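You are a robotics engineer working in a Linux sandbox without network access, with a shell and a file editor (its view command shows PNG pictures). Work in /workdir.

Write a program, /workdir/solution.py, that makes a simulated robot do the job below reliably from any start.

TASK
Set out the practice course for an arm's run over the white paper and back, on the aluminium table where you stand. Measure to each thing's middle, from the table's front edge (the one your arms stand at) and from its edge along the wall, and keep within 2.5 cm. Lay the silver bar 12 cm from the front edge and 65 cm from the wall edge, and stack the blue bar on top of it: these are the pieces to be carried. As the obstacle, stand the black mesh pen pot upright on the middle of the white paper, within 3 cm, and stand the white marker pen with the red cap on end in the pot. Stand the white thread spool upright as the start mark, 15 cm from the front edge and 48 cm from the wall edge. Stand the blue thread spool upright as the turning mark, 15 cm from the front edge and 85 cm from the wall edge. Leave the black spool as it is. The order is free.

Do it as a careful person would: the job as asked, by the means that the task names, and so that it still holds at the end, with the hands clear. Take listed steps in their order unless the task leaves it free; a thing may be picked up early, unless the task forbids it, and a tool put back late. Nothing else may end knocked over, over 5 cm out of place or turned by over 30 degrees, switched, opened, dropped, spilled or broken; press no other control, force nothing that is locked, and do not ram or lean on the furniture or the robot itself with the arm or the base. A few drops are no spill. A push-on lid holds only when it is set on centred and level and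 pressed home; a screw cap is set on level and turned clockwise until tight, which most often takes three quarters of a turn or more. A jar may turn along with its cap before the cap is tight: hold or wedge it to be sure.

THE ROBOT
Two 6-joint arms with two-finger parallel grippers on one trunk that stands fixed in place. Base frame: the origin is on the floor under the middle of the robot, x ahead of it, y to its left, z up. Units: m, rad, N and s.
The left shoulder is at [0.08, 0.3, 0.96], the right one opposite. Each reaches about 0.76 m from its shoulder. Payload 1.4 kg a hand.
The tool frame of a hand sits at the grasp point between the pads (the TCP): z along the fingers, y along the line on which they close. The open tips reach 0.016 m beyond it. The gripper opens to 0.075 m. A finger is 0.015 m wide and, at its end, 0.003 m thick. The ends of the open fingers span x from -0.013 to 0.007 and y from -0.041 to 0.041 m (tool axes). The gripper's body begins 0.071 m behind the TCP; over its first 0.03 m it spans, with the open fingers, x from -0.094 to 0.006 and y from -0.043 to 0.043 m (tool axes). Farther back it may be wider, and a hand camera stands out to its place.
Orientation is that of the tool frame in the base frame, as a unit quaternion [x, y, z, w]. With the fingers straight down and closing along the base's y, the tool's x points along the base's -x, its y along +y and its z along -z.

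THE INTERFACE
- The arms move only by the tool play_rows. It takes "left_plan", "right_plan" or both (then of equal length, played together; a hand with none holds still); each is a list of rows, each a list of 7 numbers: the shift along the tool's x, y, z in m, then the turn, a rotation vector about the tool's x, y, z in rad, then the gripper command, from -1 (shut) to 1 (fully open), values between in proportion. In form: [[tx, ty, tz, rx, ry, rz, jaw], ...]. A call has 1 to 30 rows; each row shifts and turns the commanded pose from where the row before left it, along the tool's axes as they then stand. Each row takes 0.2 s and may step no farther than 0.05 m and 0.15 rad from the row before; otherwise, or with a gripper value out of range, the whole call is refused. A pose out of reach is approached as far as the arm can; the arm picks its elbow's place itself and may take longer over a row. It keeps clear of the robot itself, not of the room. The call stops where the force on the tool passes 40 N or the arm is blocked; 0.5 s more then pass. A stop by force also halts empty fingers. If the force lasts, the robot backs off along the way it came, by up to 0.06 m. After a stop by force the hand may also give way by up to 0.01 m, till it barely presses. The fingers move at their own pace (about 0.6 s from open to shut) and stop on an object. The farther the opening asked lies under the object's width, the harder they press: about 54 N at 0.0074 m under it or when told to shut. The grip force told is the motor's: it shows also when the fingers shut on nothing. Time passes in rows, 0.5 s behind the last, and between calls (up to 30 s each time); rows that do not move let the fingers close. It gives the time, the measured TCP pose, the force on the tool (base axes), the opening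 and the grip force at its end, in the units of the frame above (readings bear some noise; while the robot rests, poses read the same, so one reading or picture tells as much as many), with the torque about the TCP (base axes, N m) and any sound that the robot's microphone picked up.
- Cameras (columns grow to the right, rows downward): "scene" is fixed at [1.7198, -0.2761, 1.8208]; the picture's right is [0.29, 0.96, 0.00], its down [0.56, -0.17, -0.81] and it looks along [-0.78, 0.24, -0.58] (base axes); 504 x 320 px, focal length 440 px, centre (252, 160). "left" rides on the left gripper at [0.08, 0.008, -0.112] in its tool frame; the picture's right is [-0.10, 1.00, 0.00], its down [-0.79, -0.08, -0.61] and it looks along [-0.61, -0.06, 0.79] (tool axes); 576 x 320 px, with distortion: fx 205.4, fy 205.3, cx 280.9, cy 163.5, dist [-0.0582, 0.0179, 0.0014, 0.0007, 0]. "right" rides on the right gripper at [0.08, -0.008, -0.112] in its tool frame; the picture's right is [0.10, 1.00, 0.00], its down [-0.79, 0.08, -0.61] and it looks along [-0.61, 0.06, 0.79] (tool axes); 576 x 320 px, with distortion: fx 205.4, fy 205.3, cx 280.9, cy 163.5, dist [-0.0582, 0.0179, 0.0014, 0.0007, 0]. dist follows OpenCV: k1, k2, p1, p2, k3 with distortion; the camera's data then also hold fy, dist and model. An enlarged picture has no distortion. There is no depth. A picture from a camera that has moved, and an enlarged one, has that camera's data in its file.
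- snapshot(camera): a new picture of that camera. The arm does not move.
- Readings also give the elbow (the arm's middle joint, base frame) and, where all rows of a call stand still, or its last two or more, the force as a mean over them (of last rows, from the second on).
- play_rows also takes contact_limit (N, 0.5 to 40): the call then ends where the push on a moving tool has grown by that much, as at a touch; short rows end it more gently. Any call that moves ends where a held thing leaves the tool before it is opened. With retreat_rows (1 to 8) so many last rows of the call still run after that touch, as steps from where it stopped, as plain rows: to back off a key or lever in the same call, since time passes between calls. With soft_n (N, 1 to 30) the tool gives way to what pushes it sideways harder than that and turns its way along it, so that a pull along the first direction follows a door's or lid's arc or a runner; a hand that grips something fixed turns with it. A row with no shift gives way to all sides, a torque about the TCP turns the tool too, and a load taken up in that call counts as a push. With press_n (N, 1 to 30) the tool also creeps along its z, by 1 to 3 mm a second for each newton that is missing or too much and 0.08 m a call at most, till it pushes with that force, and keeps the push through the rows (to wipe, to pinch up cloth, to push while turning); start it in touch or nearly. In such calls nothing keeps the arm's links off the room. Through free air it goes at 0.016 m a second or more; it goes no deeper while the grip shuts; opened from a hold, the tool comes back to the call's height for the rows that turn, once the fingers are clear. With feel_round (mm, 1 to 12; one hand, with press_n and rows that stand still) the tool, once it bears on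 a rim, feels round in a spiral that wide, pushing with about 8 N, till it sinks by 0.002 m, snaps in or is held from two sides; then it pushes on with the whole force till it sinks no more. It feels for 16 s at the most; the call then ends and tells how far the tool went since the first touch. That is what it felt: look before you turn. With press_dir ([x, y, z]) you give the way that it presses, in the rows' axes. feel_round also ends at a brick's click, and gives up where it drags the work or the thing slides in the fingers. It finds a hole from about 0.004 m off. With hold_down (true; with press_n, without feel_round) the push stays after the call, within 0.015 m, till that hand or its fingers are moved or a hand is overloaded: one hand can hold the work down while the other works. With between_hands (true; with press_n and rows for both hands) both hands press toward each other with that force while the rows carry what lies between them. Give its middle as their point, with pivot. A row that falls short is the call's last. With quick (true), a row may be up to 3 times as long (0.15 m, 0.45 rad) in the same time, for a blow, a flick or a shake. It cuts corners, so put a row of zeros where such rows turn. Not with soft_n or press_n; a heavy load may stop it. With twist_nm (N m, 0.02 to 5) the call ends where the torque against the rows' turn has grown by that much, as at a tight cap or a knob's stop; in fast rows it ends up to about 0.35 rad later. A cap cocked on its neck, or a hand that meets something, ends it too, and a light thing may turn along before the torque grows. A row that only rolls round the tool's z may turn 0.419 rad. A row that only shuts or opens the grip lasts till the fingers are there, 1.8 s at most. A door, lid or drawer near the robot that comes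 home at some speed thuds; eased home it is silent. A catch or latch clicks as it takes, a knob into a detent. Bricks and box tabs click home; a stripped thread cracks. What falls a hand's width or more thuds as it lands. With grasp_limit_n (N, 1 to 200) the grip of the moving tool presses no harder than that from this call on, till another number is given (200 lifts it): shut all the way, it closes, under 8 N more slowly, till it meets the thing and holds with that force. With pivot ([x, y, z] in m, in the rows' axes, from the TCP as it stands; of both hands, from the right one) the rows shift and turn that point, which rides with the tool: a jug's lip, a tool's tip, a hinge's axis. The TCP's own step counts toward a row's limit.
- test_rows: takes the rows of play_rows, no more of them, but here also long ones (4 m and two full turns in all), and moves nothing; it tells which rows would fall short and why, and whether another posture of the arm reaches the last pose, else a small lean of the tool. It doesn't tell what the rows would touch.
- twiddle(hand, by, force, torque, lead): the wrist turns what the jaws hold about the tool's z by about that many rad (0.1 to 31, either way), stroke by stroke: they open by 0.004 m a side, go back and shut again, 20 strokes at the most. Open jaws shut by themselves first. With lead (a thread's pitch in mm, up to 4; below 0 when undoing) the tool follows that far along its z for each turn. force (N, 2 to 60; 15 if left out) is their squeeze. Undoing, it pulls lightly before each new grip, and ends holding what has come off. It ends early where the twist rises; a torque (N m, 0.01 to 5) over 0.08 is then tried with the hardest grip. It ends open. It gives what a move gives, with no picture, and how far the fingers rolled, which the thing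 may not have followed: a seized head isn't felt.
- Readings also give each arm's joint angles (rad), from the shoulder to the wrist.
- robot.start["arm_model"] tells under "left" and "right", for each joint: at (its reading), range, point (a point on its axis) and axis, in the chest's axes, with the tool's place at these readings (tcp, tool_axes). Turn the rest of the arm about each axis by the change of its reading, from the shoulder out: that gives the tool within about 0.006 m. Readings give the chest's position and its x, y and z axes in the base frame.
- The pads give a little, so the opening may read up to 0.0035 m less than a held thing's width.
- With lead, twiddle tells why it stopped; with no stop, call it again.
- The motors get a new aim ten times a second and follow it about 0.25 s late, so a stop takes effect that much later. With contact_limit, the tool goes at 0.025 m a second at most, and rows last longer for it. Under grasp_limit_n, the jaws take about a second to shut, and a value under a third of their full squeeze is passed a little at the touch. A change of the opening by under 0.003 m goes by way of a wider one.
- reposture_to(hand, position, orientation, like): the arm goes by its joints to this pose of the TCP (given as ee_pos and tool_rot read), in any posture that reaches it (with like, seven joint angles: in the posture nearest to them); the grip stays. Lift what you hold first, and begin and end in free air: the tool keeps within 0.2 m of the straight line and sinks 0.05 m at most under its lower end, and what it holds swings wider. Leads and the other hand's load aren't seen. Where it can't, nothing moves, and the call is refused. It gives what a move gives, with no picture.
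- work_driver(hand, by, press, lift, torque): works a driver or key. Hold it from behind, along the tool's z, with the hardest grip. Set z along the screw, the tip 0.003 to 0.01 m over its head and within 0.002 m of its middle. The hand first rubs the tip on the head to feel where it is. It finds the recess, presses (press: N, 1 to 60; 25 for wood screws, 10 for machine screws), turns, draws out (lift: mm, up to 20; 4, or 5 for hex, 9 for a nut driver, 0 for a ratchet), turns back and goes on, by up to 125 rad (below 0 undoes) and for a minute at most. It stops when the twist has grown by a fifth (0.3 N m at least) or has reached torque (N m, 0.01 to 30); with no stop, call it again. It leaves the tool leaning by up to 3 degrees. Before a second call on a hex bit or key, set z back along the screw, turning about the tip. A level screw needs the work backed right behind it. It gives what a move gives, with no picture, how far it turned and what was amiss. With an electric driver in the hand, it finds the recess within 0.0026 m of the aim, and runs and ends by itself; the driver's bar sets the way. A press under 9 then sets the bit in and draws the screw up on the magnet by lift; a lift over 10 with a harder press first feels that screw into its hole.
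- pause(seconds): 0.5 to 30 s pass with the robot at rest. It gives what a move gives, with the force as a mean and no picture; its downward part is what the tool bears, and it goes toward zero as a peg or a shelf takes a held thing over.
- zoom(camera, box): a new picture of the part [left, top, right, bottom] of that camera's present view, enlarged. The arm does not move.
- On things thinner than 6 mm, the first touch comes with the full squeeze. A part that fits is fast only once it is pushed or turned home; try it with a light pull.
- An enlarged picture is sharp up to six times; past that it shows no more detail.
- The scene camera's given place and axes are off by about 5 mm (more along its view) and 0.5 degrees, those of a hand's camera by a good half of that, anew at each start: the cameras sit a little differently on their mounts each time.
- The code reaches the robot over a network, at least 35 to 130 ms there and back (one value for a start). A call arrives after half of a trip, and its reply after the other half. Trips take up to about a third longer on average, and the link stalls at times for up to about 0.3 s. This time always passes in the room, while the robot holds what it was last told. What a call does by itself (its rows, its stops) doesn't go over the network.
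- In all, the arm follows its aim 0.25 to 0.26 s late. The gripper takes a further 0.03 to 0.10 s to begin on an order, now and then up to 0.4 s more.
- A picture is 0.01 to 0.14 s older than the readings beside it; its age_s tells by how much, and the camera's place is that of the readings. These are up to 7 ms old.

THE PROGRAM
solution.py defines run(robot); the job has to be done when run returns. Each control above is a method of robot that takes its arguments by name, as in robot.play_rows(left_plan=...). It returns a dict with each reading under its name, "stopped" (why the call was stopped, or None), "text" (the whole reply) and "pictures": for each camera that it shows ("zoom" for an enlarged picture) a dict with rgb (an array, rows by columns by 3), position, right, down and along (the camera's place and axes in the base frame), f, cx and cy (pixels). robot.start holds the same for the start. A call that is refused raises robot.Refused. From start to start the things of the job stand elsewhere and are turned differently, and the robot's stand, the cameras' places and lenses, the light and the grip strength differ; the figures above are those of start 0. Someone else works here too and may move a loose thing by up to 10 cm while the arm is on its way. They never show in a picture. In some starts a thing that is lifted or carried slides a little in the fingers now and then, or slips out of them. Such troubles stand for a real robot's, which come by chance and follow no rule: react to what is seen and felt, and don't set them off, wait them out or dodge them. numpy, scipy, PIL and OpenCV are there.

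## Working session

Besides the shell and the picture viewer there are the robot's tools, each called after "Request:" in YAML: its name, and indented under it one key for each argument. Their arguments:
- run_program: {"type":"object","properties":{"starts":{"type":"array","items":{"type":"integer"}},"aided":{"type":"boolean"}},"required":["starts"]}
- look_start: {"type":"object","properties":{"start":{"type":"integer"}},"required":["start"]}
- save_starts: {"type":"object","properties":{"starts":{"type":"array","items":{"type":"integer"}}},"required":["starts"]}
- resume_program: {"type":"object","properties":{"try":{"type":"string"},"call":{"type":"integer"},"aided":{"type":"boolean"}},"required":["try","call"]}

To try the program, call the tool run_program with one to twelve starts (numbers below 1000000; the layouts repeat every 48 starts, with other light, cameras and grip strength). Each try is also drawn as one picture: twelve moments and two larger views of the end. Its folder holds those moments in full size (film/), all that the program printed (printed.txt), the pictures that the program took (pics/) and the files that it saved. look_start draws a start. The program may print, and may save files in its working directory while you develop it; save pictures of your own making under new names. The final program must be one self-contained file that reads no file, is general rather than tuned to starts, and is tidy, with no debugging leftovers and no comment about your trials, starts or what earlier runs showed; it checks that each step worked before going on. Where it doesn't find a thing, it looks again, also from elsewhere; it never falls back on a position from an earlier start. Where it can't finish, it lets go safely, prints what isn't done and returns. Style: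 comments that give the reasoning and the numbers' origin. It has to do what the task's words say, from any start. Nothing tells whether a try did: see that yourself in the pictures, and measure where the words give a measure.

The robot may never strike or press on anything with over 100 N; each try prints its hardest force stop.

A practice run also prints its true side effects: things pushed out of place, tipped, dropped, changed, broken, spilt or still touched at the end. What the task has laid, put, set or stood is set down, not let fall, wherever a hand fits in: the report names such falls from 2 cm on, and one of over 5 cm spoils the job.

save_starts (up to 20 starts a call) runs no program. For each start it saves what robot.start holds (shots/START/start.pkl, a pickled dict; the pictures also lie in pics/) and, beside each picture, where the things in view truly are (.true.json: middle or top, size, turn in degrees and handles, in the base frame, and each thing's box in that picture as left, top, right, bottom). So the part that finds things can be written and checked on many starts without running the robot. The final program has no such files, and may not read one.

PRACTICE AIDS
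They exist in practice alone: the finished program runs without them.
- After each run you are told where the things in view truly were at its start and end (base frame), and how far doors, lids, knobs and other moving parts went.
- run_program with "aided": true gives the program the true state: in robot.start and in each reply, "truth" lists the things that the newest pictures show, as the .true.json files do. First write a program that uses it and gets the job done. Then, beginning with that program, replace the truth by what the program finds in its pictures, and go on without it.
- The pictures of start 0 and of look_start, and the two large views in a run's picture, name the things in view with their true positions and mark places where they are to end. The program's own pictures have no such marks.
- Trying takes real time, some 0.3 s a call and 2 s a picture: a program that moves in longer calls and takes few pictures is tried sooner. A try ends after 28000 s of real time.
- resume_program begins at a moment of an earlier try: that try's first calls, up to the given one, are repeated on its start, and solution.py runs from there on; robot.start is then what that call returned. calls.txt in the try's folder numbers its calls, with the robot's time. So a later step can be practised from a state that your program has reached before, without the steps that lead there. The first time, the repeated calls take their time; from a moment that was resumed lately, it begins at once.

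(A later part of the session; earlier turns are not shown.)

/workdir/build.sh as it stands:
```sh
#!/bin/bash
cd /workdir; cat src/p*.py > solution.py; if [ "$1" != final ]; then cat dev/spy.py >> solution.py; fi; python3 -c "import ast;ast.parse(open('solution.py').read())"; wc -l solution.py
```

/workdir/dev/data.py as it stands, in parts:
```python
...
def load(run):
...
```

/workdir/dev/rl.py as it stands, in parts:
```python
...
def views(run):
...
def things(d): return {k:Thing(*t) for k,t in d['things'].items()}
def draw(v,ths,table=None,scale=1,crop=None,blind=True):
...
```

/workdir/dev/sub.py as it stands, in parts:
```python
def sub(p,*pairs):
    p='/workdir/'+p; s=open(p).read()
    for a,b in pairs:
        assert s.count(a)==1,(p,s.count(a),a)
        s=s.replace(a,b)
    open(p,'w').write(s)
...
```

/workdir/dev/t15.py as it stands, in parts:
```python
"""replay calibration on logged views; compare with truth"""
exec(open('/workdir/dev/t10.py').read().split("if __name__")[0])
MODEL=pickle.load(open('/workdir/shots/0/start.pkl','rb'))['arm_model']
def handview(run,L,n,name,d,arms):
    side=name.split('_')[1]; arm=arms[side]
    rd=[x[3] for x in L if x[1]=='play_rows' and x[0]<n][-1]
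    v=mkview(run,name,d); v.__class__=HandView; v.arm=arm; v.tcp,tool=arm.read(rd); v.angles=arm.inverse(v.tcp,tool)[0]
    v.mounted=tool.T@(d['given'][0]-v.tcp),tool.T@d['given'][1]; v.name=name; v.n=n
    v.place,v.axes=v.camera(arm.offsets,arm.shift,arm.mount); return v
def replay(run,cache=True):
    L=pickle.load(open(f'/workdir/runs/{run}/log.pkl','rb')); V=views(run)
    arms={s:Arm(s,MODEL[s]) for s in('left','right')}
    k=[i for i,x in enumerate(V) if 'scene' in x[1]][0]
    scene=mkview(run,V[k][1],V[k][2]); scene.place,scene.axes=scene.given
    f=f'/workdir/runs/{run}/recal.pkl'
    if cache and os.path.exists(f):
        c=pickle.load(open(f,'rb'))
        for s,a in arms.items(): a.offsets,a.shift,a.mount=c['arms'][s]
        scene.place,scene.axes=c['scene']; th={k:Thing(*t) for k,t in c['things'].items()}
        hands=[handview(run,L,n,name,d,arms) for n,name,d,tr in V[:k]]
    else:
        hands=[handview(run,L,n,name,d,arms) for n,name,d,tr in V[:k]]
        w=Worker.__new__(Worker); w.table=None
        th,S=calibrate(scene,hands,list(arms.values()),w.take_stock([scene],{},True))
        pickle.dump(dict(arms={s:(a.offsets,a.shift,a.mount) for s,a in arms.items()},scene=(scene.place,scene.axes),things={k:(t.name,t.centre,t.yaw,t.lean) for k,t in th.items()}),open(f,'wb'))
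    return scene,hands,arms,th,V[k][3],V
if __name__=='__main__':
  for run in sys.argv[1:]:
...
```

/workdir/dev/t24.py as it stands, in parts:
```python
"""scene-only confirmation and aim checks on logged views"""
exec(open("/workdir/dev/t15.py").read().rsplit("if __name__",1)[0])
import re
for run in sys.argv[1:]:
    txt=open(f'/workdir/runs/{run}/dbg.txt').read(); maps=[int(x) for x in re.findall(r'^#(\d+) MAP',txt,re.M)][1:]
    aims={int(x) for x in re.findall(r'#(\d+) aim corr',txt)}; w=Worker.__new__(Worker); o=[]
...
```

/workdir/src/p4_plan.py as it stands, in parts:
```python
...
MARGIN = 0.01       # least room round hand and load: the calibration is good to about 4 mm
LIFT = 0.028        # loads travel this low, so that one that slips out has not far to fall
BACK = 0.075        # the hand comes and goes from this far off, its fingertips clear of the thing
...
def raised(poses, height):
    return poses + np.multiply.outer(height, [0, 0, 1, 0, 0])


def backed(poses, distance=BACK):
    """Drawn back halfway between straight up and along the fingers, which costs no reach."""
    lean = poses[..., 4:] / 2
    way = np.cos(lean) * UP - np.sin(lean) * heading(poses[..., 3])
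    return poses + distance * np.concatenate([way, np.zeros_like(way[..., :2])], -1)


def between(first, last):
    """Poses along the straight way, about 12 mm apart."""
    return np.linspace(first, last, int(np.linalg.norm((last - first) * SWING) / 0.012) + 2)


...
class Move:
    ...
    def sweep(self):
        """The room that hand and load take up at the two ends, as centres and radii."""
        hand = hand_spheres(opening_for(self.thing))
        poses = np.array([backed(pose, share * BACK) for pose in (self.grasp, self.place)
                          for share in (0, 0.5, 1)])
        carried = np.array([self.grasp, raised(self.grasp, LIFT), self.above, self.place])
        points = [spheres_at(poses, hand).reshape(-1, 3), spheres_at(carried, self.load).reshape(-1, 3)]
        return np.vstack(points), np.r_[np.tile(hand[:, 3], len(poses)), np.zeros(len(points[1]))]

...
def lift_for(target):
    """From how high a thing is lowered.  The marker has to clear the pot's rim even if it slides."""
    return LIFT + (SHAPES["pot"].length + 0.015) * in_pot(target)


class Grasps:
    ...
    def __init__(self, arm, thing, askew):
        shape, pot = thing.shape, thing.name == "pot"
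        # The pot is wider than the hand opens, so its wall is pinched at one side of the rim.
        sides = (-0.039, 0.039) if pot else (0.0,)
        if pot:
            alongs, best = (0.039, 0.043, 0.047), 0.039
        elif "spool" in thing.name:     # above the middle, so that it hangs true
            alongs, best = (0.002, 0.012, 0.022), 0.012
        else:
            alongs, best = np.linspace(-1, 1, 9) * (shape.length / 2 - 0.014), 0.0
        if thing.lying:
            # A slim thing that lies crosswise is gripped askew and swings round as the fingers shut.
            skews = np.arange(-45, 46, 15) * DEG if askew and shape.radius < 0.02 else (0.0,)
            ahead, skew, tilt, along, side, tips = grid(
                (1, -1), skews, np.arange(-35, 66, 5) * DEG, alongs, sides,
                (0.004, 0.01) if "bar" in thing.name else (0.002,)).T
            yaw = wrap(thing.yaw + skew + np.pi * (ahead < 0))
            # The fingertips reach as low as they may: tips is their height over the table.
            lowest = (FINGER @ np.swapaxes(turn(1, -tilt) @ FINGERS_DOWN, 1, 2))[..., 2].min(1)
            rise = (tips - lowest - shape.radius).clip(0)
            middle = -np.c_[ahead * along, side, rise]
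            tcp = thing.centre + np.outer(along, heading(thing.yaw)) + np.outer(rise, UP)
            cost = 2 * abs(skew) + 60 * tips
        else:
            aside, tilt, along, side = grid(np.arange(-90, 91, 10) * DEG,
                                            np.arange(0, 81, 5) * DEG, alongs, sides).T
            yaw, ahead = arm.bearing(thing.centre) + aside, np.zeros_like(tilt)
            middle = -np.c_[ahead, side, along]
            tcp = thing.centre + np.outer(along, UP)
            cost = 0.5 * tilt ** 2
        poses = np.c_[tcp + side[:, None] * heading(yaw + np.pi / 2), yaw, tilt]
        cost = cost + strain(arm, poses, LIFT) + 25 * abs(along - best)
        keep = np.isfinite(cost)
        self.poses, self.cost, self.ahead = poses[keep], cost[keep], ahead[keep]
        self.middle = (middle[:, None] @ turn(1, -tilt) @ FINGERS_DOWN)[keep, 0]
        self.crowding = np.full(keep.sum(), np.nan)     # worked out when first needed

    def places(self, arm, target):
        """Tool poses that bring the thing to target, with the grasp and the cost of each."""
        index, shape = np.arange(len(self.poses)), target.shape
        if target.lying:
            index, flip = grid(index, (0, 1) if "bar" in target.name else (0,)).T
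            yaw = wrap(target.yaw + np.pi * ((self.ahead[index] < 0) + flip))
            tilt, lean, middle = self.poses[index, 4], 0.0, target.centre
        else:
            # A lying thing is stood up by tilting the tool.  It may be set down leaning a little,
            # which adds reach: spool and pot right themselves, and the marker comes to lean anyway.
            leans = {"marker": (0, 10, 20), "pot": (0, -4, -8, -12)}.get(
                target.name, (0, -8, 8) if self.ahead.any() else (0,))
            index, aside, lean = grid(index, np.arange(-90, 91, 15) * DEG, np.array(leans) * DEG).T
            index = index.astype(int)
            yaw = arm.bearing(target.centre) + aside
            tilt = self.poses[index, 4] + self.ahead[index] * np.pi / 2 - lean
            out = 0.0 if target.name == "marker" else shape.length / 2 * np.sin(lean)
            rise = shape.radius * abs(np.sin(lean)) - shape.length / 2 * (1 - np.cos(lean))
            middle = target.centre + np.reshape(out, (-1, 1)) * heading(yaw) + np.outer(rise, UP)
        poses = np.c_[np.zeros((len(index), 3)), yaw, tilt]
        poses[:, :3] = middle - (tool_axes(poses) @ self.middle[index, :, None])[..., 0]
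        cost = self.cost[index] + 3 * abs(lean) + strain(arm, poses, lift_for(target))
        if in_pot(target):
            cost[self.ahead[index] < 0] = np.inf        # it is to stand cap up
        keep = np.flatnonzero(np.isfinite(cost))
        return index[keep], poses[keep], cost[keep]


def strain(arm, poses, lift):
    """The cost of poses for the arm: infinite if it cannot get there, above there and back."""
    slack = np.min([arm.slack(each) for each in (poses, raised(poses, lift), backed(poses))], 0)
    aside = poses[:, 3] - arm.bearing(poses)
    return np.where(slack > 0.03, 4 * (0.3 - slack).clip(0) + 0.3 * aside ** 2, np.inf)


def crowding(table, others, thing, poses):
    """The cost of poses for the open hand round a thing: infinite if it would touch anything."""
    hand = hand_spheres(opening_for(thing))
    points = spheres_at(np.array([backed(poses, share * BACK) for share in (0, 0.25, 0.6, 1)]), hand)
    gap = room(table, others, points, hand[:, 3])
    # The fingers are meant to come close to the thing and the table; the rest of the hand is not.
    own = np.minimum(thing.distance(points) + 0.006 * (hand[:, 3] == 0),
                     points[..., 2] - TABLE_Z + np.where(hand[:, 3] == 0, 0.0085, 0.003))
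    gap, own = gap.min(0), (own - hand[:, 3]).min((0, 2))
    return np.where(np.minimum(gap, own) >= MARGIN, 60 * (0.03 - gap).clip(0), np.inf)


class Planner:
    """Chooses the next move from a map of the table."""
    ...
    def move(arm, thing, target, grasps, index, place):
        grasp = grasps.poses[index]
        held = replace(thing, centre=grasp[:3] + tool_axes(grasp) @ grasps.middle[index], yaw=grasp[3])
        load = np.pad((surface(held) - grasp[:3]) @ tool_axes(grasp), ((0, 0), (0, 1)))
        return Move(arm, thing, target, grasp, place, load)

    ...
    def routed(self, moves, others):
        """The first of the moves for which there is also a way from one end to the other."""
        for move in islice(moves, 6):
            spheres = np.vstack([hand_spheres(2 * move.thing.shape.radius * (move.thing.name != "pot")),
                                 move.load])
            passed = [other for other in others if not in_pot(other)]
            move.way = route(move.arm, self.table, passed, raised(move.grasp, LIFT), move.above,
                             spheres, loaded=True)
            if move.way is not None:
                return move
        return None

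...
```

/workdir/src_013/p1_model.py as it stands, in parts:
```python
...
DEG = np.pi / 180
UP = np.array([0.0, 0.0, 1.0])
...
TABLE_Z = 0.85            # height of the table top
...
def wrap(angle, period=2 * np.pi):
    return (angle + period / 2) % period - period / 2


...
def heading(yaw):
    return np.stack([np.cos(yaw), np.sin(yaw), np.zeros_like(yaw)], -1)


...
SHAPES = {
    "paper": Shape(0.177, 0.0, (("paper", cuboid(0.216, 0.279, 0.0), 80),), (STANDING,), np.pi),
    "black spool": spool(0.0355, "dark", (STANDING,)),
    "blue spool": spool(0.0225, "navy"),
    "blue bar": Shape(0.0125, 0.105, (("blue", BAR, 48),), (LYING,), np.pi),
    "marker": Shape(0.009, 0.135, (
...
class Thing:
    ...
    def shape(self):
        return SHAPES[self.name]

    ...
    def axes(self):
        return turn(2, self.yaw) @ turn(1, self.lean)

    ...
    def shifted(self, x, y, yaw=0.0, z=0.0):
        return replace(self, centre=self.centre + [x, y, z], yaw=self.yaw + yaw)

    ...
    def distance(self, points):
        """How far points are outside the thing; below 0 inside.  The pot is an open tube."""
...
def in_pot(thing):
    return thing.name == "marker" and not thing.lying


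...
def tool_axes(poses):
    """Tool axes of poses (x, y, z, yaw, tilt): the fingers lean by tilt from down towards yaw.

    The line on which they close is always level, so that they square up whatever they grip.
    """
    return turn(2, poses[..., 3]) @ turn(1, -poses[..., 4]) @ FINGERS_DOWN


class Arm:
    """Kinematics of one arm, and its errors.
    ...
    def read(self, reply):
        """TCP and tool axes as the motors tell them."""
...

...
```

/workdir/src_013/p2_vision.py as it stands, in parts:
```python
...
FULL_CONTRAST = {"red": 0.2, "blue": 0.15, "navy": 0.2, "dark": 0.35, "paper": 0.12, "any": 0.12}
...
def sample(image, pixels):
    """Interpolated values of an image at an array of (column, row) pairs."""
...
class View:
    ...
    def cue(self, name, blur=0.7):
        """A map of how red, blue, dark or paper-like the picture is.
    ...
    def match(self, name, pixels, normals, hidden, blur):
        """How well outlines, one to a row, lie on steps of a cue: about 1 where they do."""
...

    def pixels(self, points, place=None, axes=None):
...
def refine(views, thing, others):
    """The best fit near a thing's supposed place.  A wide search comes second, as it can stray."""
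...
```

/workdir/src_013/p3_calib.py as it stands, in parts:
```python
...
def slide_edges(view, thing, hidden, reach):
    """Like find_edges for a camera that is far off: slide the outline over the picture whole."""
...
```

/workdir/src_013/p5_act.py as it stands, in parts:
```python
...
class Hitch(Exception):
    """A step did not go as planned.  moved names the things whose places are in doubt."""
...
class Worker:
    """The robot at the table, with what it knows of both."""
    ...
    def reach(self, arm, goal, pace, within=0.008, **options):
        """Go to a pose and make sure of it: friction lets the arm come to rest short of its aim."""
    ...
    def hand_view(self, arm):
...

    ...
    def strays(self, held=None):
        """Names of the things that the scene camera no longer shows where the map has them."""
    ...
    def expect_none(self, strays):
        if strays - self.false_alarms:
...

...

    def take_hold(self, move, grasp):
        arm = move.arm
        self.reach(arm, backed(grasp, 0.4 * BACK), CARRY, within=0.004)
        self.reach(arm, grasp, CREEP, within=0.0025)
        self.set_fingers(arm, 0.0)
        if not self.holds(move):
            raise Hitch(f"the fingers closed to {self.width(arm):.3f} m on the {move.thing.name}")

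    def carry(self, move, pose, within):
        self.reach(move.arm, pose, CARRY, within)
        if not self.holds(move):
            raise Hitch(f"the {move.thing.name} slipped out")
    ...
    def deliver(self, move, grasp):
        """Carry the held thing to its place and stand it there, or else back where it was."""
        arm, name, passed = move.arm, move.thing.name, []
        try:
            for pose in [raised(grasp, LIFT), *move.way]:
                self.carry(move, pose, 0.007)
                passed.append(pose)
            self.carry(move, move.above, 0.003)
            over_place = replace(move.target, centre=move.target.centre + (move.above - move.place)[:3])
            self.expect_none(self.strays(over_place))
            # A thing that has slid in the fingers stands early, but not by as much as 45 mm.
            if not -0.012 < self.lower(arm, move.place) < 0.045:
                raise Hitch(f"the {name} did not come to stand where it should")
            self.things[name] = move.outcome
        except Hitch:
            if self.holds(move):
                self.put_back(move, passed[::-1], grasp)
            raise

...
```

```bash
cd /workdir; cat > dev/t29.py <<'E'
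"""grip pictures: gather"""
exec(open('/workdir/dev/t15.py').read().rsplit("if __name__",1)[0])
import re
def grips(run,tag='gripped'):
    L=pickle.load(open(f'/workdir/runs/{run}/log.pkl','rb')); V={x[0]:x for x in views(run)}; out=[]
    for l in open(f'/workdir/runs/{run}/dbg.txt'):
        if ' MOVE ' in l: short=l.split(' ',4)[4].split('(')[0].strip(); name=[n for n in SHAPES if n.startswith(short)][0]
        m=re.match(r'  #(\d+) PEEK %s off\(.*?\) \[(.*?)\] (.*)'%tag,l)
        if m:
            n=int(m[1]); _,vn,d,tr=V[n]; arms={s:Arm(s,MODEL[s]) for s in('left','right')}
            for s,a in arms.items(): a.offsets,a.shift,a.mount=d['arms'][s]
            v=handview(run,L,n,vn,d,arms); w=Worker.__new__(Worker); w.readings=[x[3] for x in L if x[1]=='play_rows' and x[0]<n][-1]
            pose=w.pose(v.arm); T=things(d); t=T[name]
            side=heading(pose[3]+np.pi/2)
            if t.lying: t=replace(t,yaw=t.yaw+wrap(pose[3]-t.yaw,np.pi),centre=t.centre-((t.centre-pose[:3])@side)*side)
            out.append(dict(run=run,n=n,v=v,pose=pose,t=t,T=T,off=np.array(m[2].split(),float),truth=np.array(tr[name]['centre'])))
    return out
if __name__=='__main__':
    ims=[]
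    for run in sys.argv[1:]:
        for g in grips(run):
            t=g['t']; v=g['v']; others=[o for k,o in g['T'].items() if k not in('paper',t.name)]
            s=''
            fits=[refine([v],t.shifted(*sl*heading(g['pose'][3])[:2]),others) for sl in (0,-.02,.02,-.045,.045,-.07,.07)]
            print(run[4:],g['n'],t.name,'t%.0f'%np.degrees(g['pose'][4]),'true %.0f'%g['off'][0],' '.join('%4.0f:%.2f/%.2f'%(1000*(f.thing.centre-t.centre)@heading(g['pose'][3]),f.support,f.visible) for f in fits))
            ims.append(draw(v,[fits[0].thing])[:,130:450])
    ims+= [0*ims[0]]*(-len(ims)%5)
    cv2.imwrite('/tmp/a.png',np.vstack([np.hstack(ims[i:i+5]) for i in range(0,len(ims),5)]))
E
python3 dev/t29.py 013_start18 013_start2
```

```text
start18 45 marker t-0 true 1    2:0.93/0.50  -20:0.35/0.51   20:0.16/0.45  -48:0.48/0.32   45:0.00/0.20  -70:0.19/0.38   70:0.00/0.03
start18 92 silver bar t46 true -2   -3:0.41/0.42  -14:0.59/0.62   10:0.90/0.56  -42:0.24/0.49   10:0.85/0.57  -70:0.05/0.65   -1:0.61/0.55
start18 141 blue bar t50 true 2    3:0.85/0.54  -20:0.09/0.69    3:0.85/0.54  -45:0.06/0.75   45:0.00/0.33  -70:0.05/0.40   70:0.00/0.29
start18 185 white spool t30 true 1   -1:0.87/0.66  -38:0.19/0.69   -0:0.83/0.66  -45:0.15/0.74   32:0.68/0.48  -70:0.05/0.66   65:0.81/0.44
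start18 233 pot t51 true -3    2:0.92/0.67   -3:0.58/0.67    2:0.83/0.67  -49:0.56/0.54   37:0.60/0.76  -59:0.63/0.49   73:0.54/0.72
start18 278 pot t50 true -5   -5:0.86/0.61  -30:0.57/0.56   -5:0.84/0.61  -50:0.65/0.47   32:0.59/0.78  -70:0.47/0.44   73:0.50/0.75
start18 325 blue spool t15 true -1   -4:0.88/0.47  -25:0.22/0.57   20:0.34/0.33  -45:0.00/0.78   45:0.00/0.09  -70:0.03/0.83   70:0.00/0.10
start18 373 marker t15 true 83    2:0.55/0.36  -20:0.17/0.39   20:0.24/0.30  -45:0.08/0.33   45:0.15/0.56  -70:0.00/0.19   72:0.15/0.48
start2 52 marker t10 true 0    1:0.64/0.58  -10:0.80/0.27   19:0.29/0.54  -38:0.52/0.37   50:0.36/0.63  -70:0.03/0.40   70:0.15/0.16
start2 108 silver bar t55 true 1   21:0.69/0.69   10:0.77/0.40   17:0.67/0.42  -39:0.71/0.37   23:0.75/0.70  -61:0.39/0.58   73:0.73/0.74
start2 148 silver bar t55 true 4   18:0.77/0.38  -16:0.64/0.40   21:0.72/0.59  -48:0.60/0.45   17:0.68/0.38  -71:0.36/0.73   73:0.79/0.58
start2 204 blue bar t40 true 1    4:1.00/0.60  -20:0.03/0.65   20:0.36/0.52  -45:0.14/0.44   45:0.07/0.31  -70:0.12/0.35   70:0.00/0.31
start2 261 white spool t30 true 2    1:0.68/0.65  -29:0.18/0.70    0:0.60/0.66  -45:0.08/0.69   36:0.82/0.32  -70:0.05/0.66   66:0.69/0.38
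start2 319 pot t35 true 2    0:0.91/0.78  -32:0.47/0.62   11:0.59/0.81  -49:0.49/0.62   59:0.69/0.82  -65:0.45/0.40   61:0.62/0.74
start2 376 pot t65 true -2    3:0.77/0.60  -21:0.38/0.54   17:0.78/0.69  -48:0.48/0.35   41:0.72/0.83  -70:0.29/0.24   76:0.53/0.83
start2 432 blue spool t25 true 2   -2:0.95/0.55  -17:0.32/0.63  -13:0.48/0.35  -45:0.00/0.60   45:0.26/0.34  -70:0.00/0.66   70:0.00/0.19
start2 491 marker t15 true 4   -0:0.69/0.36  -21:0.44/0.39   16:0.87/0.30  -45:0.00/0.33   46:0.34/0.62  -70:0.00/0.18   70:0.13/0.55
```

View /tmp/a.png

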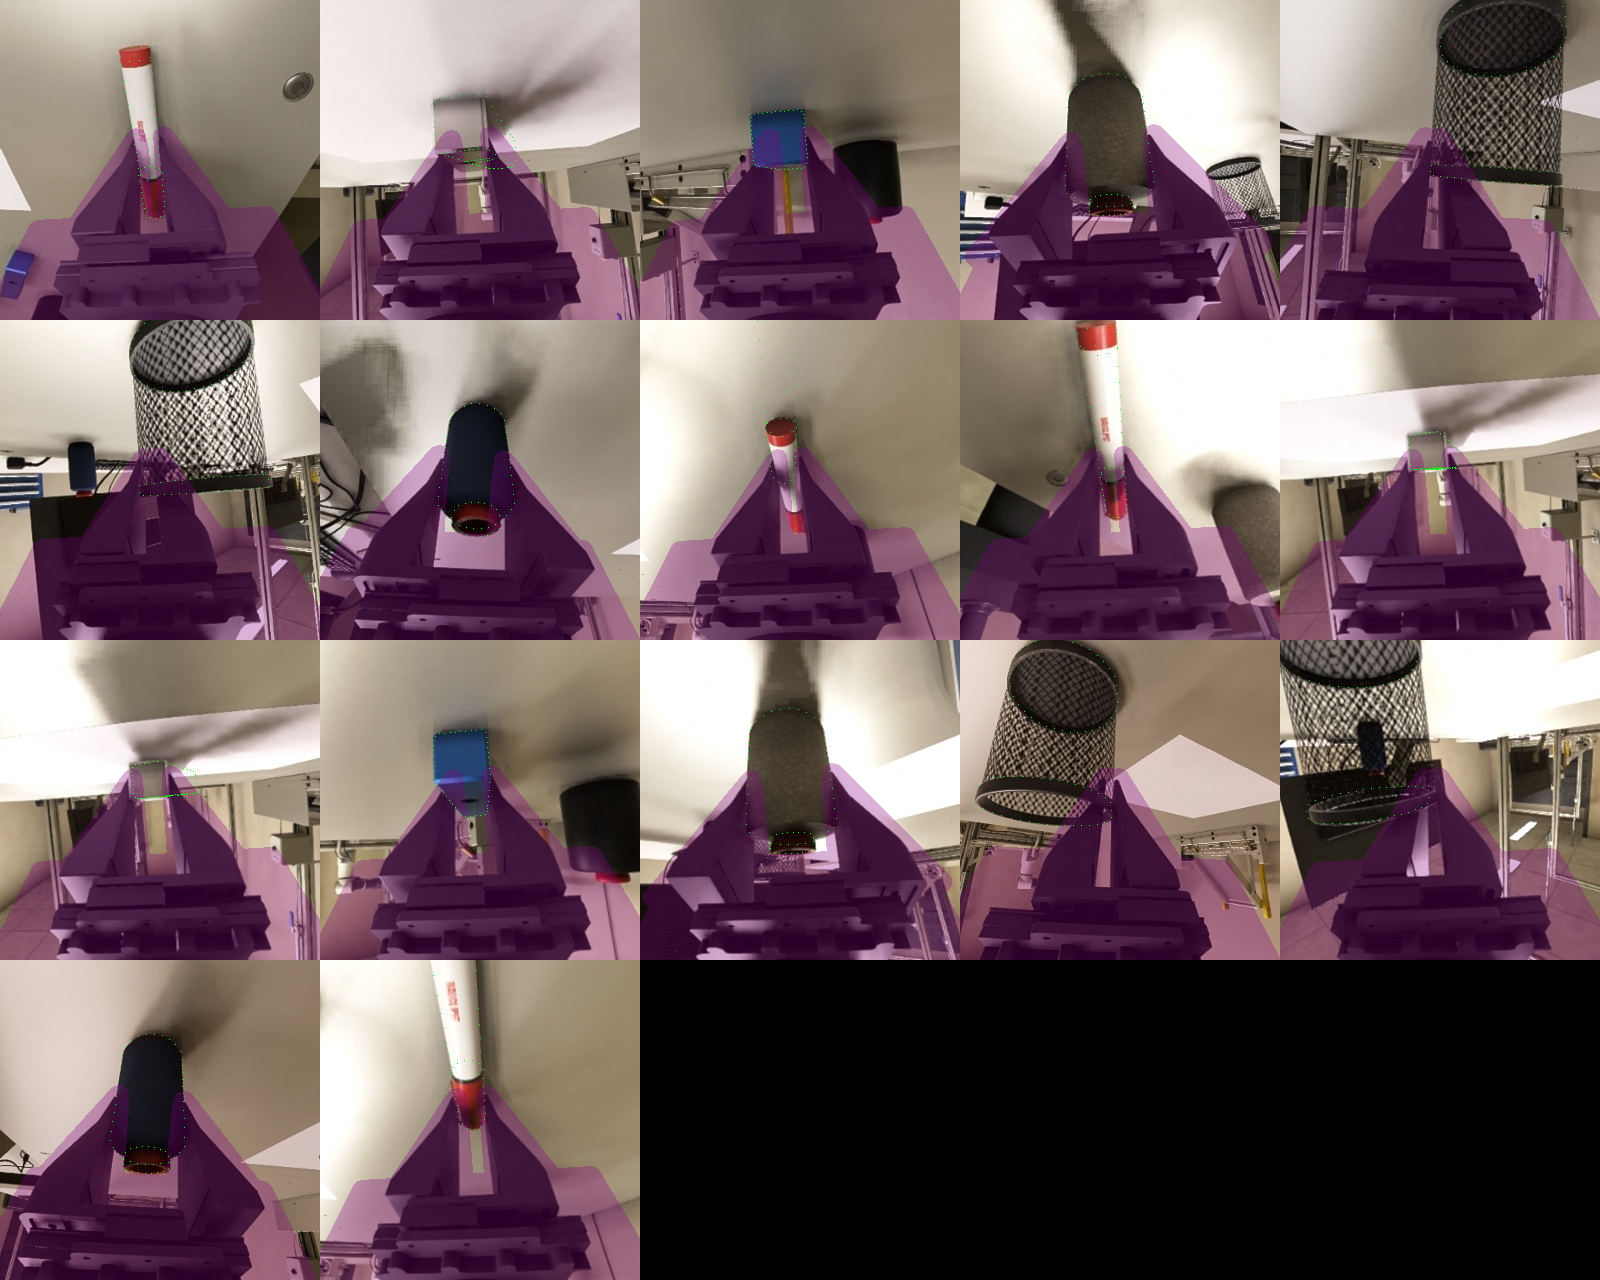

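```bash
cd /workdir; cat > dev/t30.py <<'E'
exec(open('/workdir/dev/t29.py').read().rsplit("if __name__",1)[0])
import time
res={}
for run in sorted(map(os.path.basename,glob.glob('/workdir/runs/01[23]_*'))):
    for g in grips(run):
        t=g['t']; v=g['v']
        if not t.lying: continue
        S=np.arange(-.09,.091,.003); ah=heading(g['pose'][3]); t0=time.time()
        sc=np.array([getattr(slide_edges(v,t.shifted(*s*ah[:2]),0*v.blind,4),'support',0) for s in S])
        true=g['off'][0]; best=S[sc.argmax()]*1000; near=abs(S*1000-true)<10; far=abs(S*1000-true)>20
        res.setdefault(t.name,[]).append(f"{run[2:3]}_{run[9:]}#{g['n']} t{np.degrees(g['pose'][4]):.0f} true {true:.0f} best {best:.0f} near {sc[near].max():.2f} far {sc[far].max():.2f}"+(' <<<' if abs(best-true)>8 else ''))
for k,r in res.items():
    print(k,len(r))
    for i in range(0,len(r),2): print('  ',r[i].ljust(66),r[i+1] if i+1<len(r) else '')
print(time.time()-t0)
E
python3 dev/t30.py
```

```text
silver bar 25
   2_0#49 t56 true -2 best -3 near 0.70 far 0.67                      2_11#48 t50 true 1 best 0 near 0.84 far 0.72
   2_13#56 t45 true -7 best 9 near 0.78 far 0.86 <<<                  2_15#59 t50 true -2 best 6 near 0.87 far 0.82 <<<
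   2_16#111 t55 true 0 best 9 near 0.84 far 0.77 <<<                  2_17#101 t55 true -4 best 9 near 0.83 far 0.83 <<<
   2_18#93 t45 true -2 best -3 near 1.00 far 0.87                     2_19#47 t50 true -1 best 3 near 0.86 far 0.76
   2_2#108 t55 true 2 best 9 near 0.81 far 0.77                       2_20#52 t55 true -0 best 3 near 0.69 far 0.67
   2_7#47 t50 true -4 best 6 near 0.75 far 0.75 <<<                   2_8#56 t50 true 2 best 0 near 0.86 far 0.83
   3_17#97 t55 true -3 best 3 near 0.87 far 0.84                      3_17#157 t50 true -4 best 3 near 0.81 far 0.74
   3_18#92 t46 true -2 best -3 near 0.98 far 0.89                     3_19#96 t50 true -3 best 3 near 0.85 far 0.80
   3_2#108 t55 true 1 best 12 near 0.80 far 0.76 <<<                  3_2#148 t55 true 4 best 3 near 0.83 far 0.81
   3_21#109 t55 true -1 best 9 near 0.77 far 0.70 <<<                 3_22#93 t50 true -0 best 3 near 0.94 far 0.85
   3_23#91 t55 true -2 best 0 near 0.88 far 0.81                      3_24#99 t55 true -2 best 9 near 0.73 far 0.71 <<<
   3_25#141 t56 true -4 best 6 near 0.78 far 0.74 <<<                 3_27#107 t50 true -1 best 3 near 0.88 far 0.80
   3_28#109 t45 true 1 best 0 near 1.02 far 0.86                      
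blue bar 36
   2_0#99 t50 true -9 best -6 near 0.88 far 0.36                      2_0#147 t30 true -0 best 3 near 1.09 far 0.76
   2_11#94 t50 true -1 best 6 near 1.16 far 0.64                      2_13#115 t30 true -4 best 3 near 1.08 far 0.77
   2_15#125 t30 true -2 best 0 near 1.07 far 0.73                     2_16#168 t20 true 3 best 3 near 1.07 far 0.76
   2_17#205 t40 true -3 best 0 near 1.00 far 0.60                     2_17#248 t15 true -3 best -6 near 1.15 far 0.80
   2_18#139 t50 true 1 best 9 near 1.12 far 0.69 <<<                  2_18#476 t35 true -22 best -21 near 0.81 far 0.80
   2_18#528 t35 true 0 best 0 near 1.03 far 0.63                      2_19#92 t35 true -2 best 3 near 1.04 far 0.61
   2_19#279 t25 true 2 best 3 near 1.08 far 0.73                      2_19#359 t25 true 0 best 3 near 1.08 far 0.78
   2_19#406 t25 true 3 best 3 near 1.09 far 0.74                      2_19#487 t20 true 1 best 12 near 0.96 far 0.76 <<<
   2_2#163 t40 true 1 best 3 near 0.98 far 0.54                       2_20#107 t50 true -11 best -9 near 0.91 far 0.44
   2_20#162 t25 true 1 best 0 near 0.78 far 0.50                      2_7#93 t35 true -2 best 0 near 0.90 far 0.56
   2_8#113 t45 true 1 best 6 near 0.89 far 0.35                       2_8#165 t35 true 4 best 6 near 1.07 far 0.68
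   3_17#201 t50 true -2 best 3 near 1.09 far 0.56                     3_17#245 t40 true -2 best -3 near 1.01 far 0.51
   3_18#141 t50 true 2 best 6 near 1.13 far 0.68                      3_19#184 t50 true -1 best 3 near 1.18 far 0.70
   3_2#204 t40 true 1 best 3 near 0.97 far 0.49                       3_21#162 t40 true 2 best 3 near 0.96 far 0.46
   3_21#263 t35 true 2 best 3 near 0.95 far 0.57                      3_22#139 t35 true 3 best 6 near 1.01 far 0.60
   3_22#183 t20 true 2 best 3 near 1.13 far 0.73                      3_23#136 t50 true -4 best 6 near 1.09 far 0.81 <<<
   3_24#145 t50 true -0 best 3 near 1.08 far 0.63                     3_25#187 t50 true 1 best 3 near 1.01 far 0.50
   3_27#161 t50 true 1 best 3 near 1.08 far 0.53                      3_28#162 t40 true -1 best -3 near 0.98 far 0.50
marker 57
   2_0#193 t10 true -1 best 0 near 0.84 far 0.70                      2_0#426 t5 true -0 best 12 near 0.65 far 0.60 <<<
   2_11#279 t19 true 1 best 0 near 0.72 far 0.63                      2_11#329 t15 true 2 best 18 near 0.64 far 0.62 <<<
   2_13#338 t25 true -3 best 3 near 0.70 far 0.53                     2_13#394 t15 true -4 best 15 near 0.46 far 0.50 <<<
   2_15#442 t50 true -4 best 3 near 0.75 far 0.59                     2_15#513 t10 true 2 best 15 near 0.54 far 0.53 <<<
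   2_16#55 t15 true 1 best 3 near 0.75 far 0.67                       2_16#450 t5 true -1 best 6 near 0.68 far 0.57
   2_17#52 t20 true -2 best -3 near 0.95 far 0.60                     2_17#489 t15 true -4 best 15 near 0.48 far 0.53 <<<
   2_18#46 t5 true 2 best 3 near 0.99 far 0.62                        2_18#419 t25 true -85 best -75 near 0.64 far 0.44 <<<
   2_19#328 t51 true -1 best 24 near 0.58 far 0.65 <<<                2_19#438 t50 true -3 best 30 near 0.52 far 0.60 <<<
   2_19#531 t15 true 2 best 18 near 0.52 far 0.55 <<<                 2_2#53 t5 true -0 best -3 near 0.87 far 0.62
   2_2#449 t50 true 1 best 6 near 0.78 far 0.63                       2_2#507 t50 true 1 best 6 near 0.76 far 0.65
   2_2#562 t50 true 2 best 6 near 0.77 far 0.63                       2_2#618 t50 true 0 best 6 near 0.76 far 0.66
   2_2#673 t50 true 0 best 6 near 0.76 far 0.65                       2_2#728 t50 true 2 best 6 near 0.77 far 0.64
   2_2#783 t50 true 1 best 6 near 0.76 far 0.63                       2_2#840 t50 true 0 best 6 near 0.76 far 0.65
   2_20#442 t25 true -2 best 0 near 0.54 far 0.45                     2_20#499 t5 true 2 best 12 near 0.67 far 0.57 <<<
   2_7#286 t10 true -3 best 0 near 0.58 far 0.42                      2_7#402 t50 true -1 best 15 near 0.67 far 0.67 <<<
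   2_7#450 t-25 true 3 best 87 near 0.59 far 0.60 <<<                 2_8#390 t10 true 2 best 6 near 0.60 far 0.46
   2_8#449 t45 true 4 best 3 near 0.71 far 0.50                       2_8#504 t15 true 5 best 24 near 0.57 far 0.54 <<<
   3_17#51 t25 true -2 best 0 near 0.90 far 0.58                      3_17#616 t5 true -1 best 3 near 0.63 far 0.59
   3_18#45 t-0 true 1 best 3 near 1.01 far 0.63                       3_18#373 t15 true 83 best 87 near 0.95 far 0.45
   3_19#48 t5 true -1 best -3 near 0.80 far 0.64                      3_19#371 t15 true -5 best 15 near 0.62 far 0.64 <<<
   3_2#52 t10 true 0 best 0 near 0.74 far 0.60                        3_2#491 t15 true 4 best 24 near 0.59 far 0.57 <<<
   3_21#52 t5 true 2 best 6 near 0.61 far 0.44                        3_21#538 t15 true 2 best 21 near 0.58 far 0.59 <<<
   3_22#45 t5 true -0 best 0 near 0.79 far 0.65                       3_22#415 t5 true -2 best 9 near 0.63 far 0.56 <<<
   3_23#46 t10 true -3 best 3 near 0.94 far 0.61                      3_23#372 t5 true -1 best 3 near 0.57 far 0.51
   3_24#50 t35 true 3 best 0 near 0.82 far 0.60                       3_24#382 t15 true -2 best 6 near 0.61 far 0.61 <<<
   3_25#94 t-30 true 1 best -3 near 0.72 far 0.45                     3_25#374 t5 true -0 best 9 near 0.66 far 0.57 <<<
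   3_25#404 t-0 true 0 best 9 near 0.68 far 0.58 <<<                  3_27#52 t10 true 3 best 0 near 0.81 far 0.53
   3_27#386 t15 true 2 best 15 near 0.59 far 0.58 <<<                 3_28#52 t5 true 1 best -3 near 0.98 far 0.59
   3_28#444 t15 true 2 best 15 near 0.56 far 0.55 <<<                 
0.06944394111633301
```

```bash
cd /workdir; cat > dev/t31.py <<'E'
exec(open('/workdir/dev/t29.py').read().rsplit("if __name__",1)[0])
ims=[]
for run,n in (('013_start2',491),('013_start21',538),('012_start19',438),('012_start7',450),('012_start13',394)):
    g=[g for g in grips(run) if g['n']==n][0]; t=g['t']; v=g['v']; ah=heading(g['pose'][3])
    print(g['truth'],t.centre,g['pose'])
    ims.append(draw(v,[t.shifted(*g['off'][0]/1000*ah[:2])],scale=3,blind=False)[0:750,690:1020])
cv2.imwrite('/tmp/a.png',np.hstack(ims))
E
python3 dev/t31.py
```

```text
[0.476 0.377 0.859] [0.472 0.377 0.859] [0.521 0.396 0.868 0.374 0.262]
[0.453 0.366 0.859] [0.452 0.366 0.859] [ 0.488  0.328  0.871 -0.806  0.263]
[0.414 0.223 0.86 ] [0.415 0.22  0.859] [0.442 0.234 0.87  0.45  0.88 ]
[0.459 0.38  0.859] [0.461 0.379 0.859] [ 0.424  0.417  0.867  2.347 -0.441]
[0.463 0.17  0.859] [0.466 0.169 0.859] [ 0.515  0.147  0.869 -0.419  0.26 ]
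```

View /tmp/a.png

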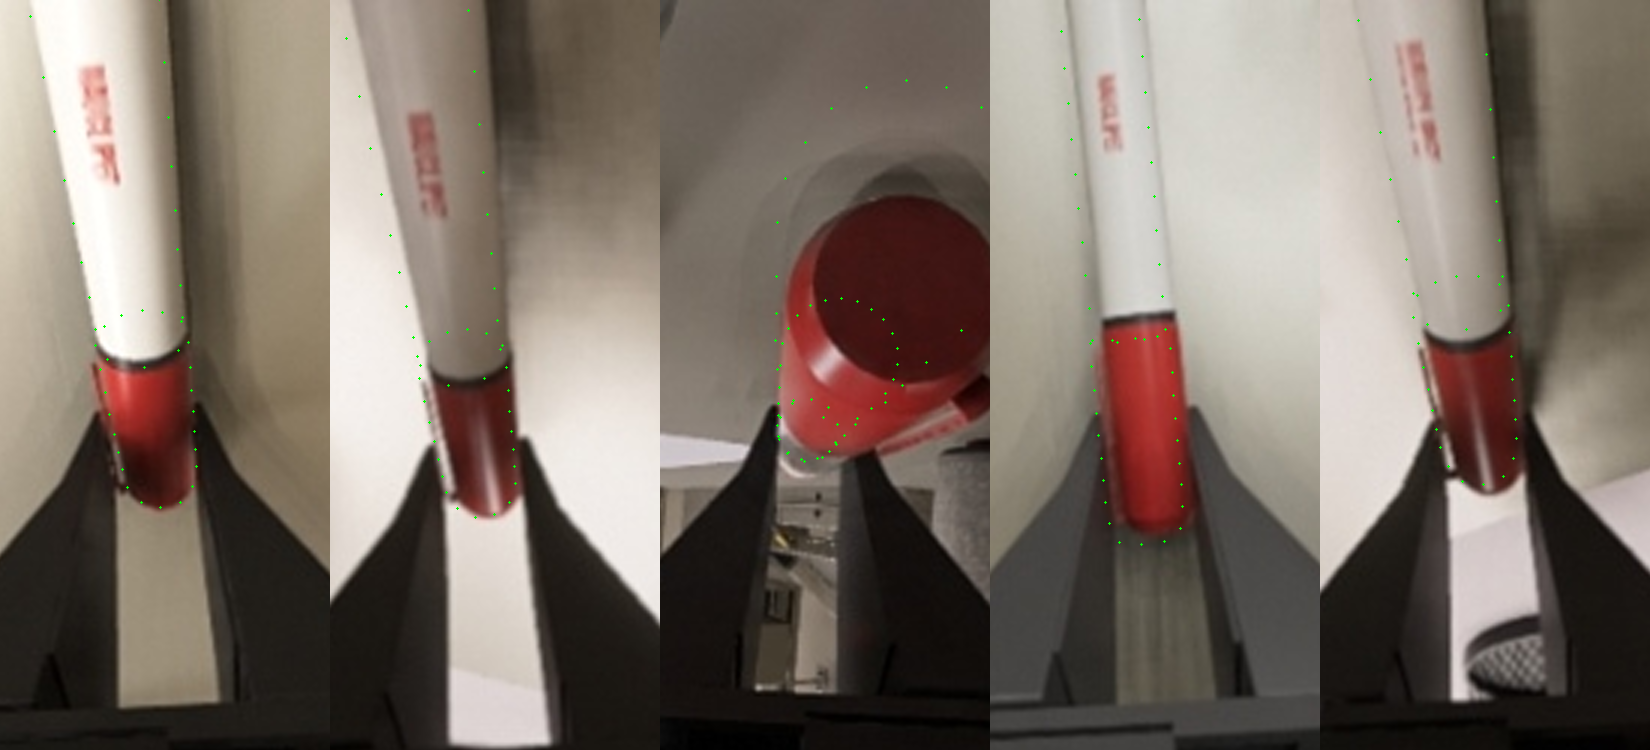

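```bash
cd /workdir; cat > dev/t32.py <<'E'
exec(open('/workdir/dev/t29.py').read().rsplit("if __name__",1)[0])
def share(v,t):
    pts=t.centre+np.outer(np.linspace(0.028,0.062,12),t.axes[:,2])+0.008*UP
    r=sample(v.cue('red'),v.pixels(pts)); return np.mean(r>0.12),np.median(r)
rows=[]
for run in sorted(map(os.path.basename,glob.glob('/workdir/runs/01[23]_*'))):
    for g in grips(run):
        t=g['t']; v=g['v']; ah=heading(g['pose'][3])
        if t.name!='marker' or heading(t.yaw)@ah<0 or abs(g['off'][0])>20: continue
        rows.append([share(v,t.shifted(*d*ah[:2]))[0] for d in (-.08,-.05,-.035,-.02,-.01,0,.01,.02,.035,.05,.08)]+[share(v,t)[1],np.degrees(g['pose'][4])])
rows=np.array(rows); np.set_printoptions(precision=2); print(len(rows)); lo=rows[rows[:,-1]<31]; print(lo.min(0),lo.mean(0),lo.max(0),sep='\n'); print(rows[rows[:,-1]>31])
E
python3 dev/t32.py
```

```text
43
[  0.     0.     0.08   0.25   0.25   0.17   0.     0.     0.     0.     0.     0.   -30.1 ]
[0.09 0.05 0.17 0.57 0.82 0.96 0.83 0.56 0.18 0.   0.   0.41 8.4 ]
[ 0.33  0.33  0.25  0.67  0.92  1.    1.    0.75  0.33  0.    0.    0.53 25.1 ]
[[ 0.    0.    0.    0.    0.    0.    0.08  0.33  0.75  1.    1.    0.08 50.13]
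 [ 0.    0.    0.    0.    0.    0.    0.    0.    0.    0.    0.    0.05 50.1 ]
 [ 0.    0.    0.    0.    0.    0.    0.    0.    0.    0.    0.    0.08 50.04]
 [ 0.    0.    0.    0.    0.    0.    0.    0.    0.    0.    0.    0.05 49.75]
 [ 0.    0.    0.    0.    0.    0.    0.    0.    0.    0.    0.    0.05 49.87]
 [ 0.    0.    0.    0.    0.    0.    0.    0.    0.    0.    0.    0.05 50.37]
 [ 0.    0.    0.    0.    0.    0.    0.    0.    0.    0.    0.    0.05 49.78]
 [ 0.    0.    0.    0.    0.    0.    0.    0.    0.    0.    0.    0.06 49.5 ]
 [ 0.    0.    0.    0.    0.    0.    0.    0.    0.    0.    0.    0.03 50.03]
 [ 0.    0.    0.42  0.75  1.    0.92  0.58  0.33  0.    0.    0.    0.22 45.21]
 [ 0.17  0.25  0.    0.42  0.75  1.    1.    0.83  0.42  0.08  0.    0.36 35.01]]
```

```bash
cd /workdir; python3 - <<'E'
import sys; sys.path.insert(0,'dev')
from sub import *
sub('src/p4_plan.py',
('''def backed(poses, distance=BACK):
    """Drawn back halfway between straight up and along the fingers, which costs no reach."""
    lean = poses[..., 4:] / 2
''','''def backed(poses, distance=BACK, share=0.5):
    """Drawn back, halfway between straight up and along the fingers unless another share is given."""
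    lean = share * poses[..., 4:]
'''),
('''def between(first, last):''','''def lifted(poses):
    """Where a load is first lifted to: nearly straight up, but so that it costs no reach."""
    return backed(poses, LIFT, 0.25)


def between(first, last):'''),
("self.grasp, raised(self.grasp, LIFT), self.above","self.grasp, lifted(self.grasp), self.above"),
("passed, raised(move.grasp, LIFT), move.above,\n                             spheres, loaded=True)","passed, lifted(move.grasp), move.above, spheres, loaded=True)"),
('''            alongs, best = (0.039, 0.043, 0.047), 0.039
''','''            alongs, best = (0.039, 0.043, 0.047, 0.051), 0.039
'''),
('''            alongs, best = np.linspace(-1, 1, 9) * (shape.length / 2 - 0.014), 0.0
''','''            alongs, best = np.linspace(-1, 1, 9) * (shape.length / 2 - 0.014), 0.0
            if "bar" in thing.name:     # its flat faces give a hold even at the very end
                alongs = np.r_[alongs, np.array([-1, 1]) * (shape.length / 2 - 0.006)]
'''),
('''                (1, -1), skews, np.arange(-35, 66, 5) * DEG, alongs, sides,
                (0.004, 0.01) if "bar" in thing.name else (0.002,)).T
''','''                (1, -1), skews, np.r_[-35:50:5, 50:61:2.5] * DEG, alongs, sides,
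                (0.004, 0.01, 0.014) if "bar" in thing.name else (0.002,)).T
'''),
("cost = 2 * abs(skew) + 60 * tips","cost = 2 * abs(skew) + 5000 * tips ** 2"),
("np.arange(0, 81, 5) * DEG, alongs, sides).T","np.r_[0:65:5, 65:81:2.5] * DEG, alongs, sides).T"),
("strain(arm, poses, LIFT) + 25","strain(arm, poses, lifted(poses)) + 25"),
("strain(arm, poses, lift_for(target))","strain(arm, poses, raised(poses, lift_for(target)))"),
("def strain(arm, poses, lift):","def strain(arm, poses, aboves):"),
("(poses, raised(poses, lift), backed(poses))","(poses, aboves, backed(poses))"),
('''    # The fingers are meant to come close to the thing and the table; the rest of the hand is not.
    own = np.minimum(thing.distance(points) + 0.006 * (hand[:, 3] == 0),
                     points[..., 2] - TABLE_Z + np.where(hand[:, 3] == 0, 0.0085, 0.003))
    gap, own = gap.min(0), (own - hand[:, 3]).min((0, 2))
    return np.where(np.minimum(gap, own) >= MARGIN, 60 * (0.03 - gap).clip(0), np.inf)
''','''    # The fingers are meant to come close to the thing and the table; the rest of the hand is not.
    # As the hand is aimed at these two, it may at a price come 3 mm closer still.
    own = np.minimum(thing.distance(points) + 0.006 * (hand[:, 3] == 0),
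                     points[..., 2] - TABLE_Z + np.where(hand[:, 3] == 0, 0.0085, 0.003))
    gap, own = gap.min(0), (own - hand[:, 3]).min((0, 2))
    return np.where(np.minimum(gap, own + 0.003) >= MARGIN,
                    60 * (0.03 - gap).clip(0) + 600 * (MARGIN - own).clip(0), np.inf)
'''))
sub('src/p5_act.py',
("for pose in [raised(grasp, LIFT), *move.way]:","for pose in [lifted(grasp), *move.way]:"),
('''    def take_hold(self, move, grasp):
''','''    def sees_cap(self, move):
        """Whether the held marker's cap is within about 25 mm of where the grip should have it."""
        view, pose, marker = self.hand_view(move.arm), self.pose(move.arm), move.thing
        ridge = marker.centre + np.outer(np.linspace(0.028, 0.062, 12), marker.axes[:, 2]) + 0.008 * UP
        ridge = pose[:3] + (ridge - move.grasp[:3]) @ tool_axes(move.grasp) @ tool_axes(pose).T
        return np.mean(sample(view.cue("red"), view.pixels(ridge)) > 0.6 * FULL_CONTRAST["red"]) >= 0.5

    def take_hold(self, move, grasp):
'''),
('''on the {move.thing.name}")
''','''on the {move.thing.name}")
        # The marker is as thick all along.  Held too low, it would have far to fall in the pot.
        if in_pot(move.target) and not self.sees_cap(move):
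            self.expect_none({"marker"})
'''),
('''                raise Hitch(f"the {name} did not come to stand where it should")
''','''                raise Hitch(f"the {name} did not come to stand where it should")
            if in_pot(move.target):     # beside the pot it would feel the same
                self.expect_none(self.strays(move.target))
'''))
E
(python3 dev/mc.py 0 60 > /tmp/mc_a.txt &  python3 dev/mc.py 60 120 > /tmp/mc_b.txt & wait); cat /tmp/mc_a.txt /tmp/mc_b.txt | awk '{print $2}' | sort | uniq -c; grep -h FAIL /tmp/mc_[ab].txt | cut -c1-330;  cat /tmp/mc_[ab].txt | awk '{print $3}' | sort -n | uniq -c;  cat /tmp/mc_[ab].txt | awk '{print $4+0}' | sort -n | tail -5
```

```text
      1 FAIL
    119 ok
106 FAIL 6 3s [0.312 0.794] blue bar(0.34,0.36,-63) :: L:mam*(0.12,0.36,22) t10 sk45 | L:sib t45 | L:whs t20 | L:pop t50 | R:bls t20 | L:mam t15
      9 6
     74 7
     37 8
1
1
1
2
3
```

```bash
cd /workdir; (D=1 python3 dev/mc.py 200 330 > /tmp/mc_a.txt &  (FAR=1 python3 dev/mc.py 400 430; python3 dev/mc.py 120 200 ) > /tmp/mc_b.txt & wait); for f in a b; do cat /tmp/mc_$f.txt | awk '{print $2}' | sort | uniq -c; grep -h FAIL /tmp/mc_$f.txt | cut -c1-300; done;  cat /tmp/mc_[ab].txt | awk '{print $3}' | sort -n | uniq -c;  cat /tmp/mc_[ab].txt | awk '{print $4+0}' | sort -n | tail -5
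```

```text
      3 FAIL
    127 ok
206 FAIL 7 3s [0.312 0.794] blue bar(0.33,0.35,125) :: L:mam*(0.12,0.36,22) t5 sk-30 | L:sib t50 | L:whs t30 | !pot(0.21,0.99) | L:pop t60 | R:bls t20 | L:mam t15
238 FAIL 7 1s [0.362 0.744] pot(0.43,0.97) marker(0.09,0.36,45) :: L:mam*(0.09,0.36,45) t15 | L:sib t53 | L:blb*(0.09,0.54,0) t53 sk-15 | L:blb t20 | L:whs t25 | !pot(0.43,0.97) | R:bls t25
280 FAIL 7 4s [0.312 0.694] blue bar(0.35,0.34,-60) :: L:mam*(0.12,0.36,0) t5 sk30 | L:sib t53 | !blue bar(0.35,0.34,-60) | L:whs t35 | R:pop t65 | R:bls t15 | L:mam t10
      2 FAIL
    108 ok
418 FAIL 6 2s [0.362 0.644] blue bar(0.33,0.45,80) :: L:mam*(0.12,0.36,0) t45 sk45 | R:sib t55 | R:whs t50 | R:pop t72 | R:bls t20 | L:mam t15
192 FAIL 6 2s [0.362 0.794] blue bar(0.34,0.42,-84) :: L:mam*(0.09,0.36,45) t40 sk15 | L:sib t53 | L:whs t25 | L:pop t65 | R:bls t25 | L:mam t15
      3 6
     72 7
    129 8
     33 9
      3 10
2
2
2
3
4
```

```bash
cd /workdir; ./build.sh
```

```text
1797 solution.py
```

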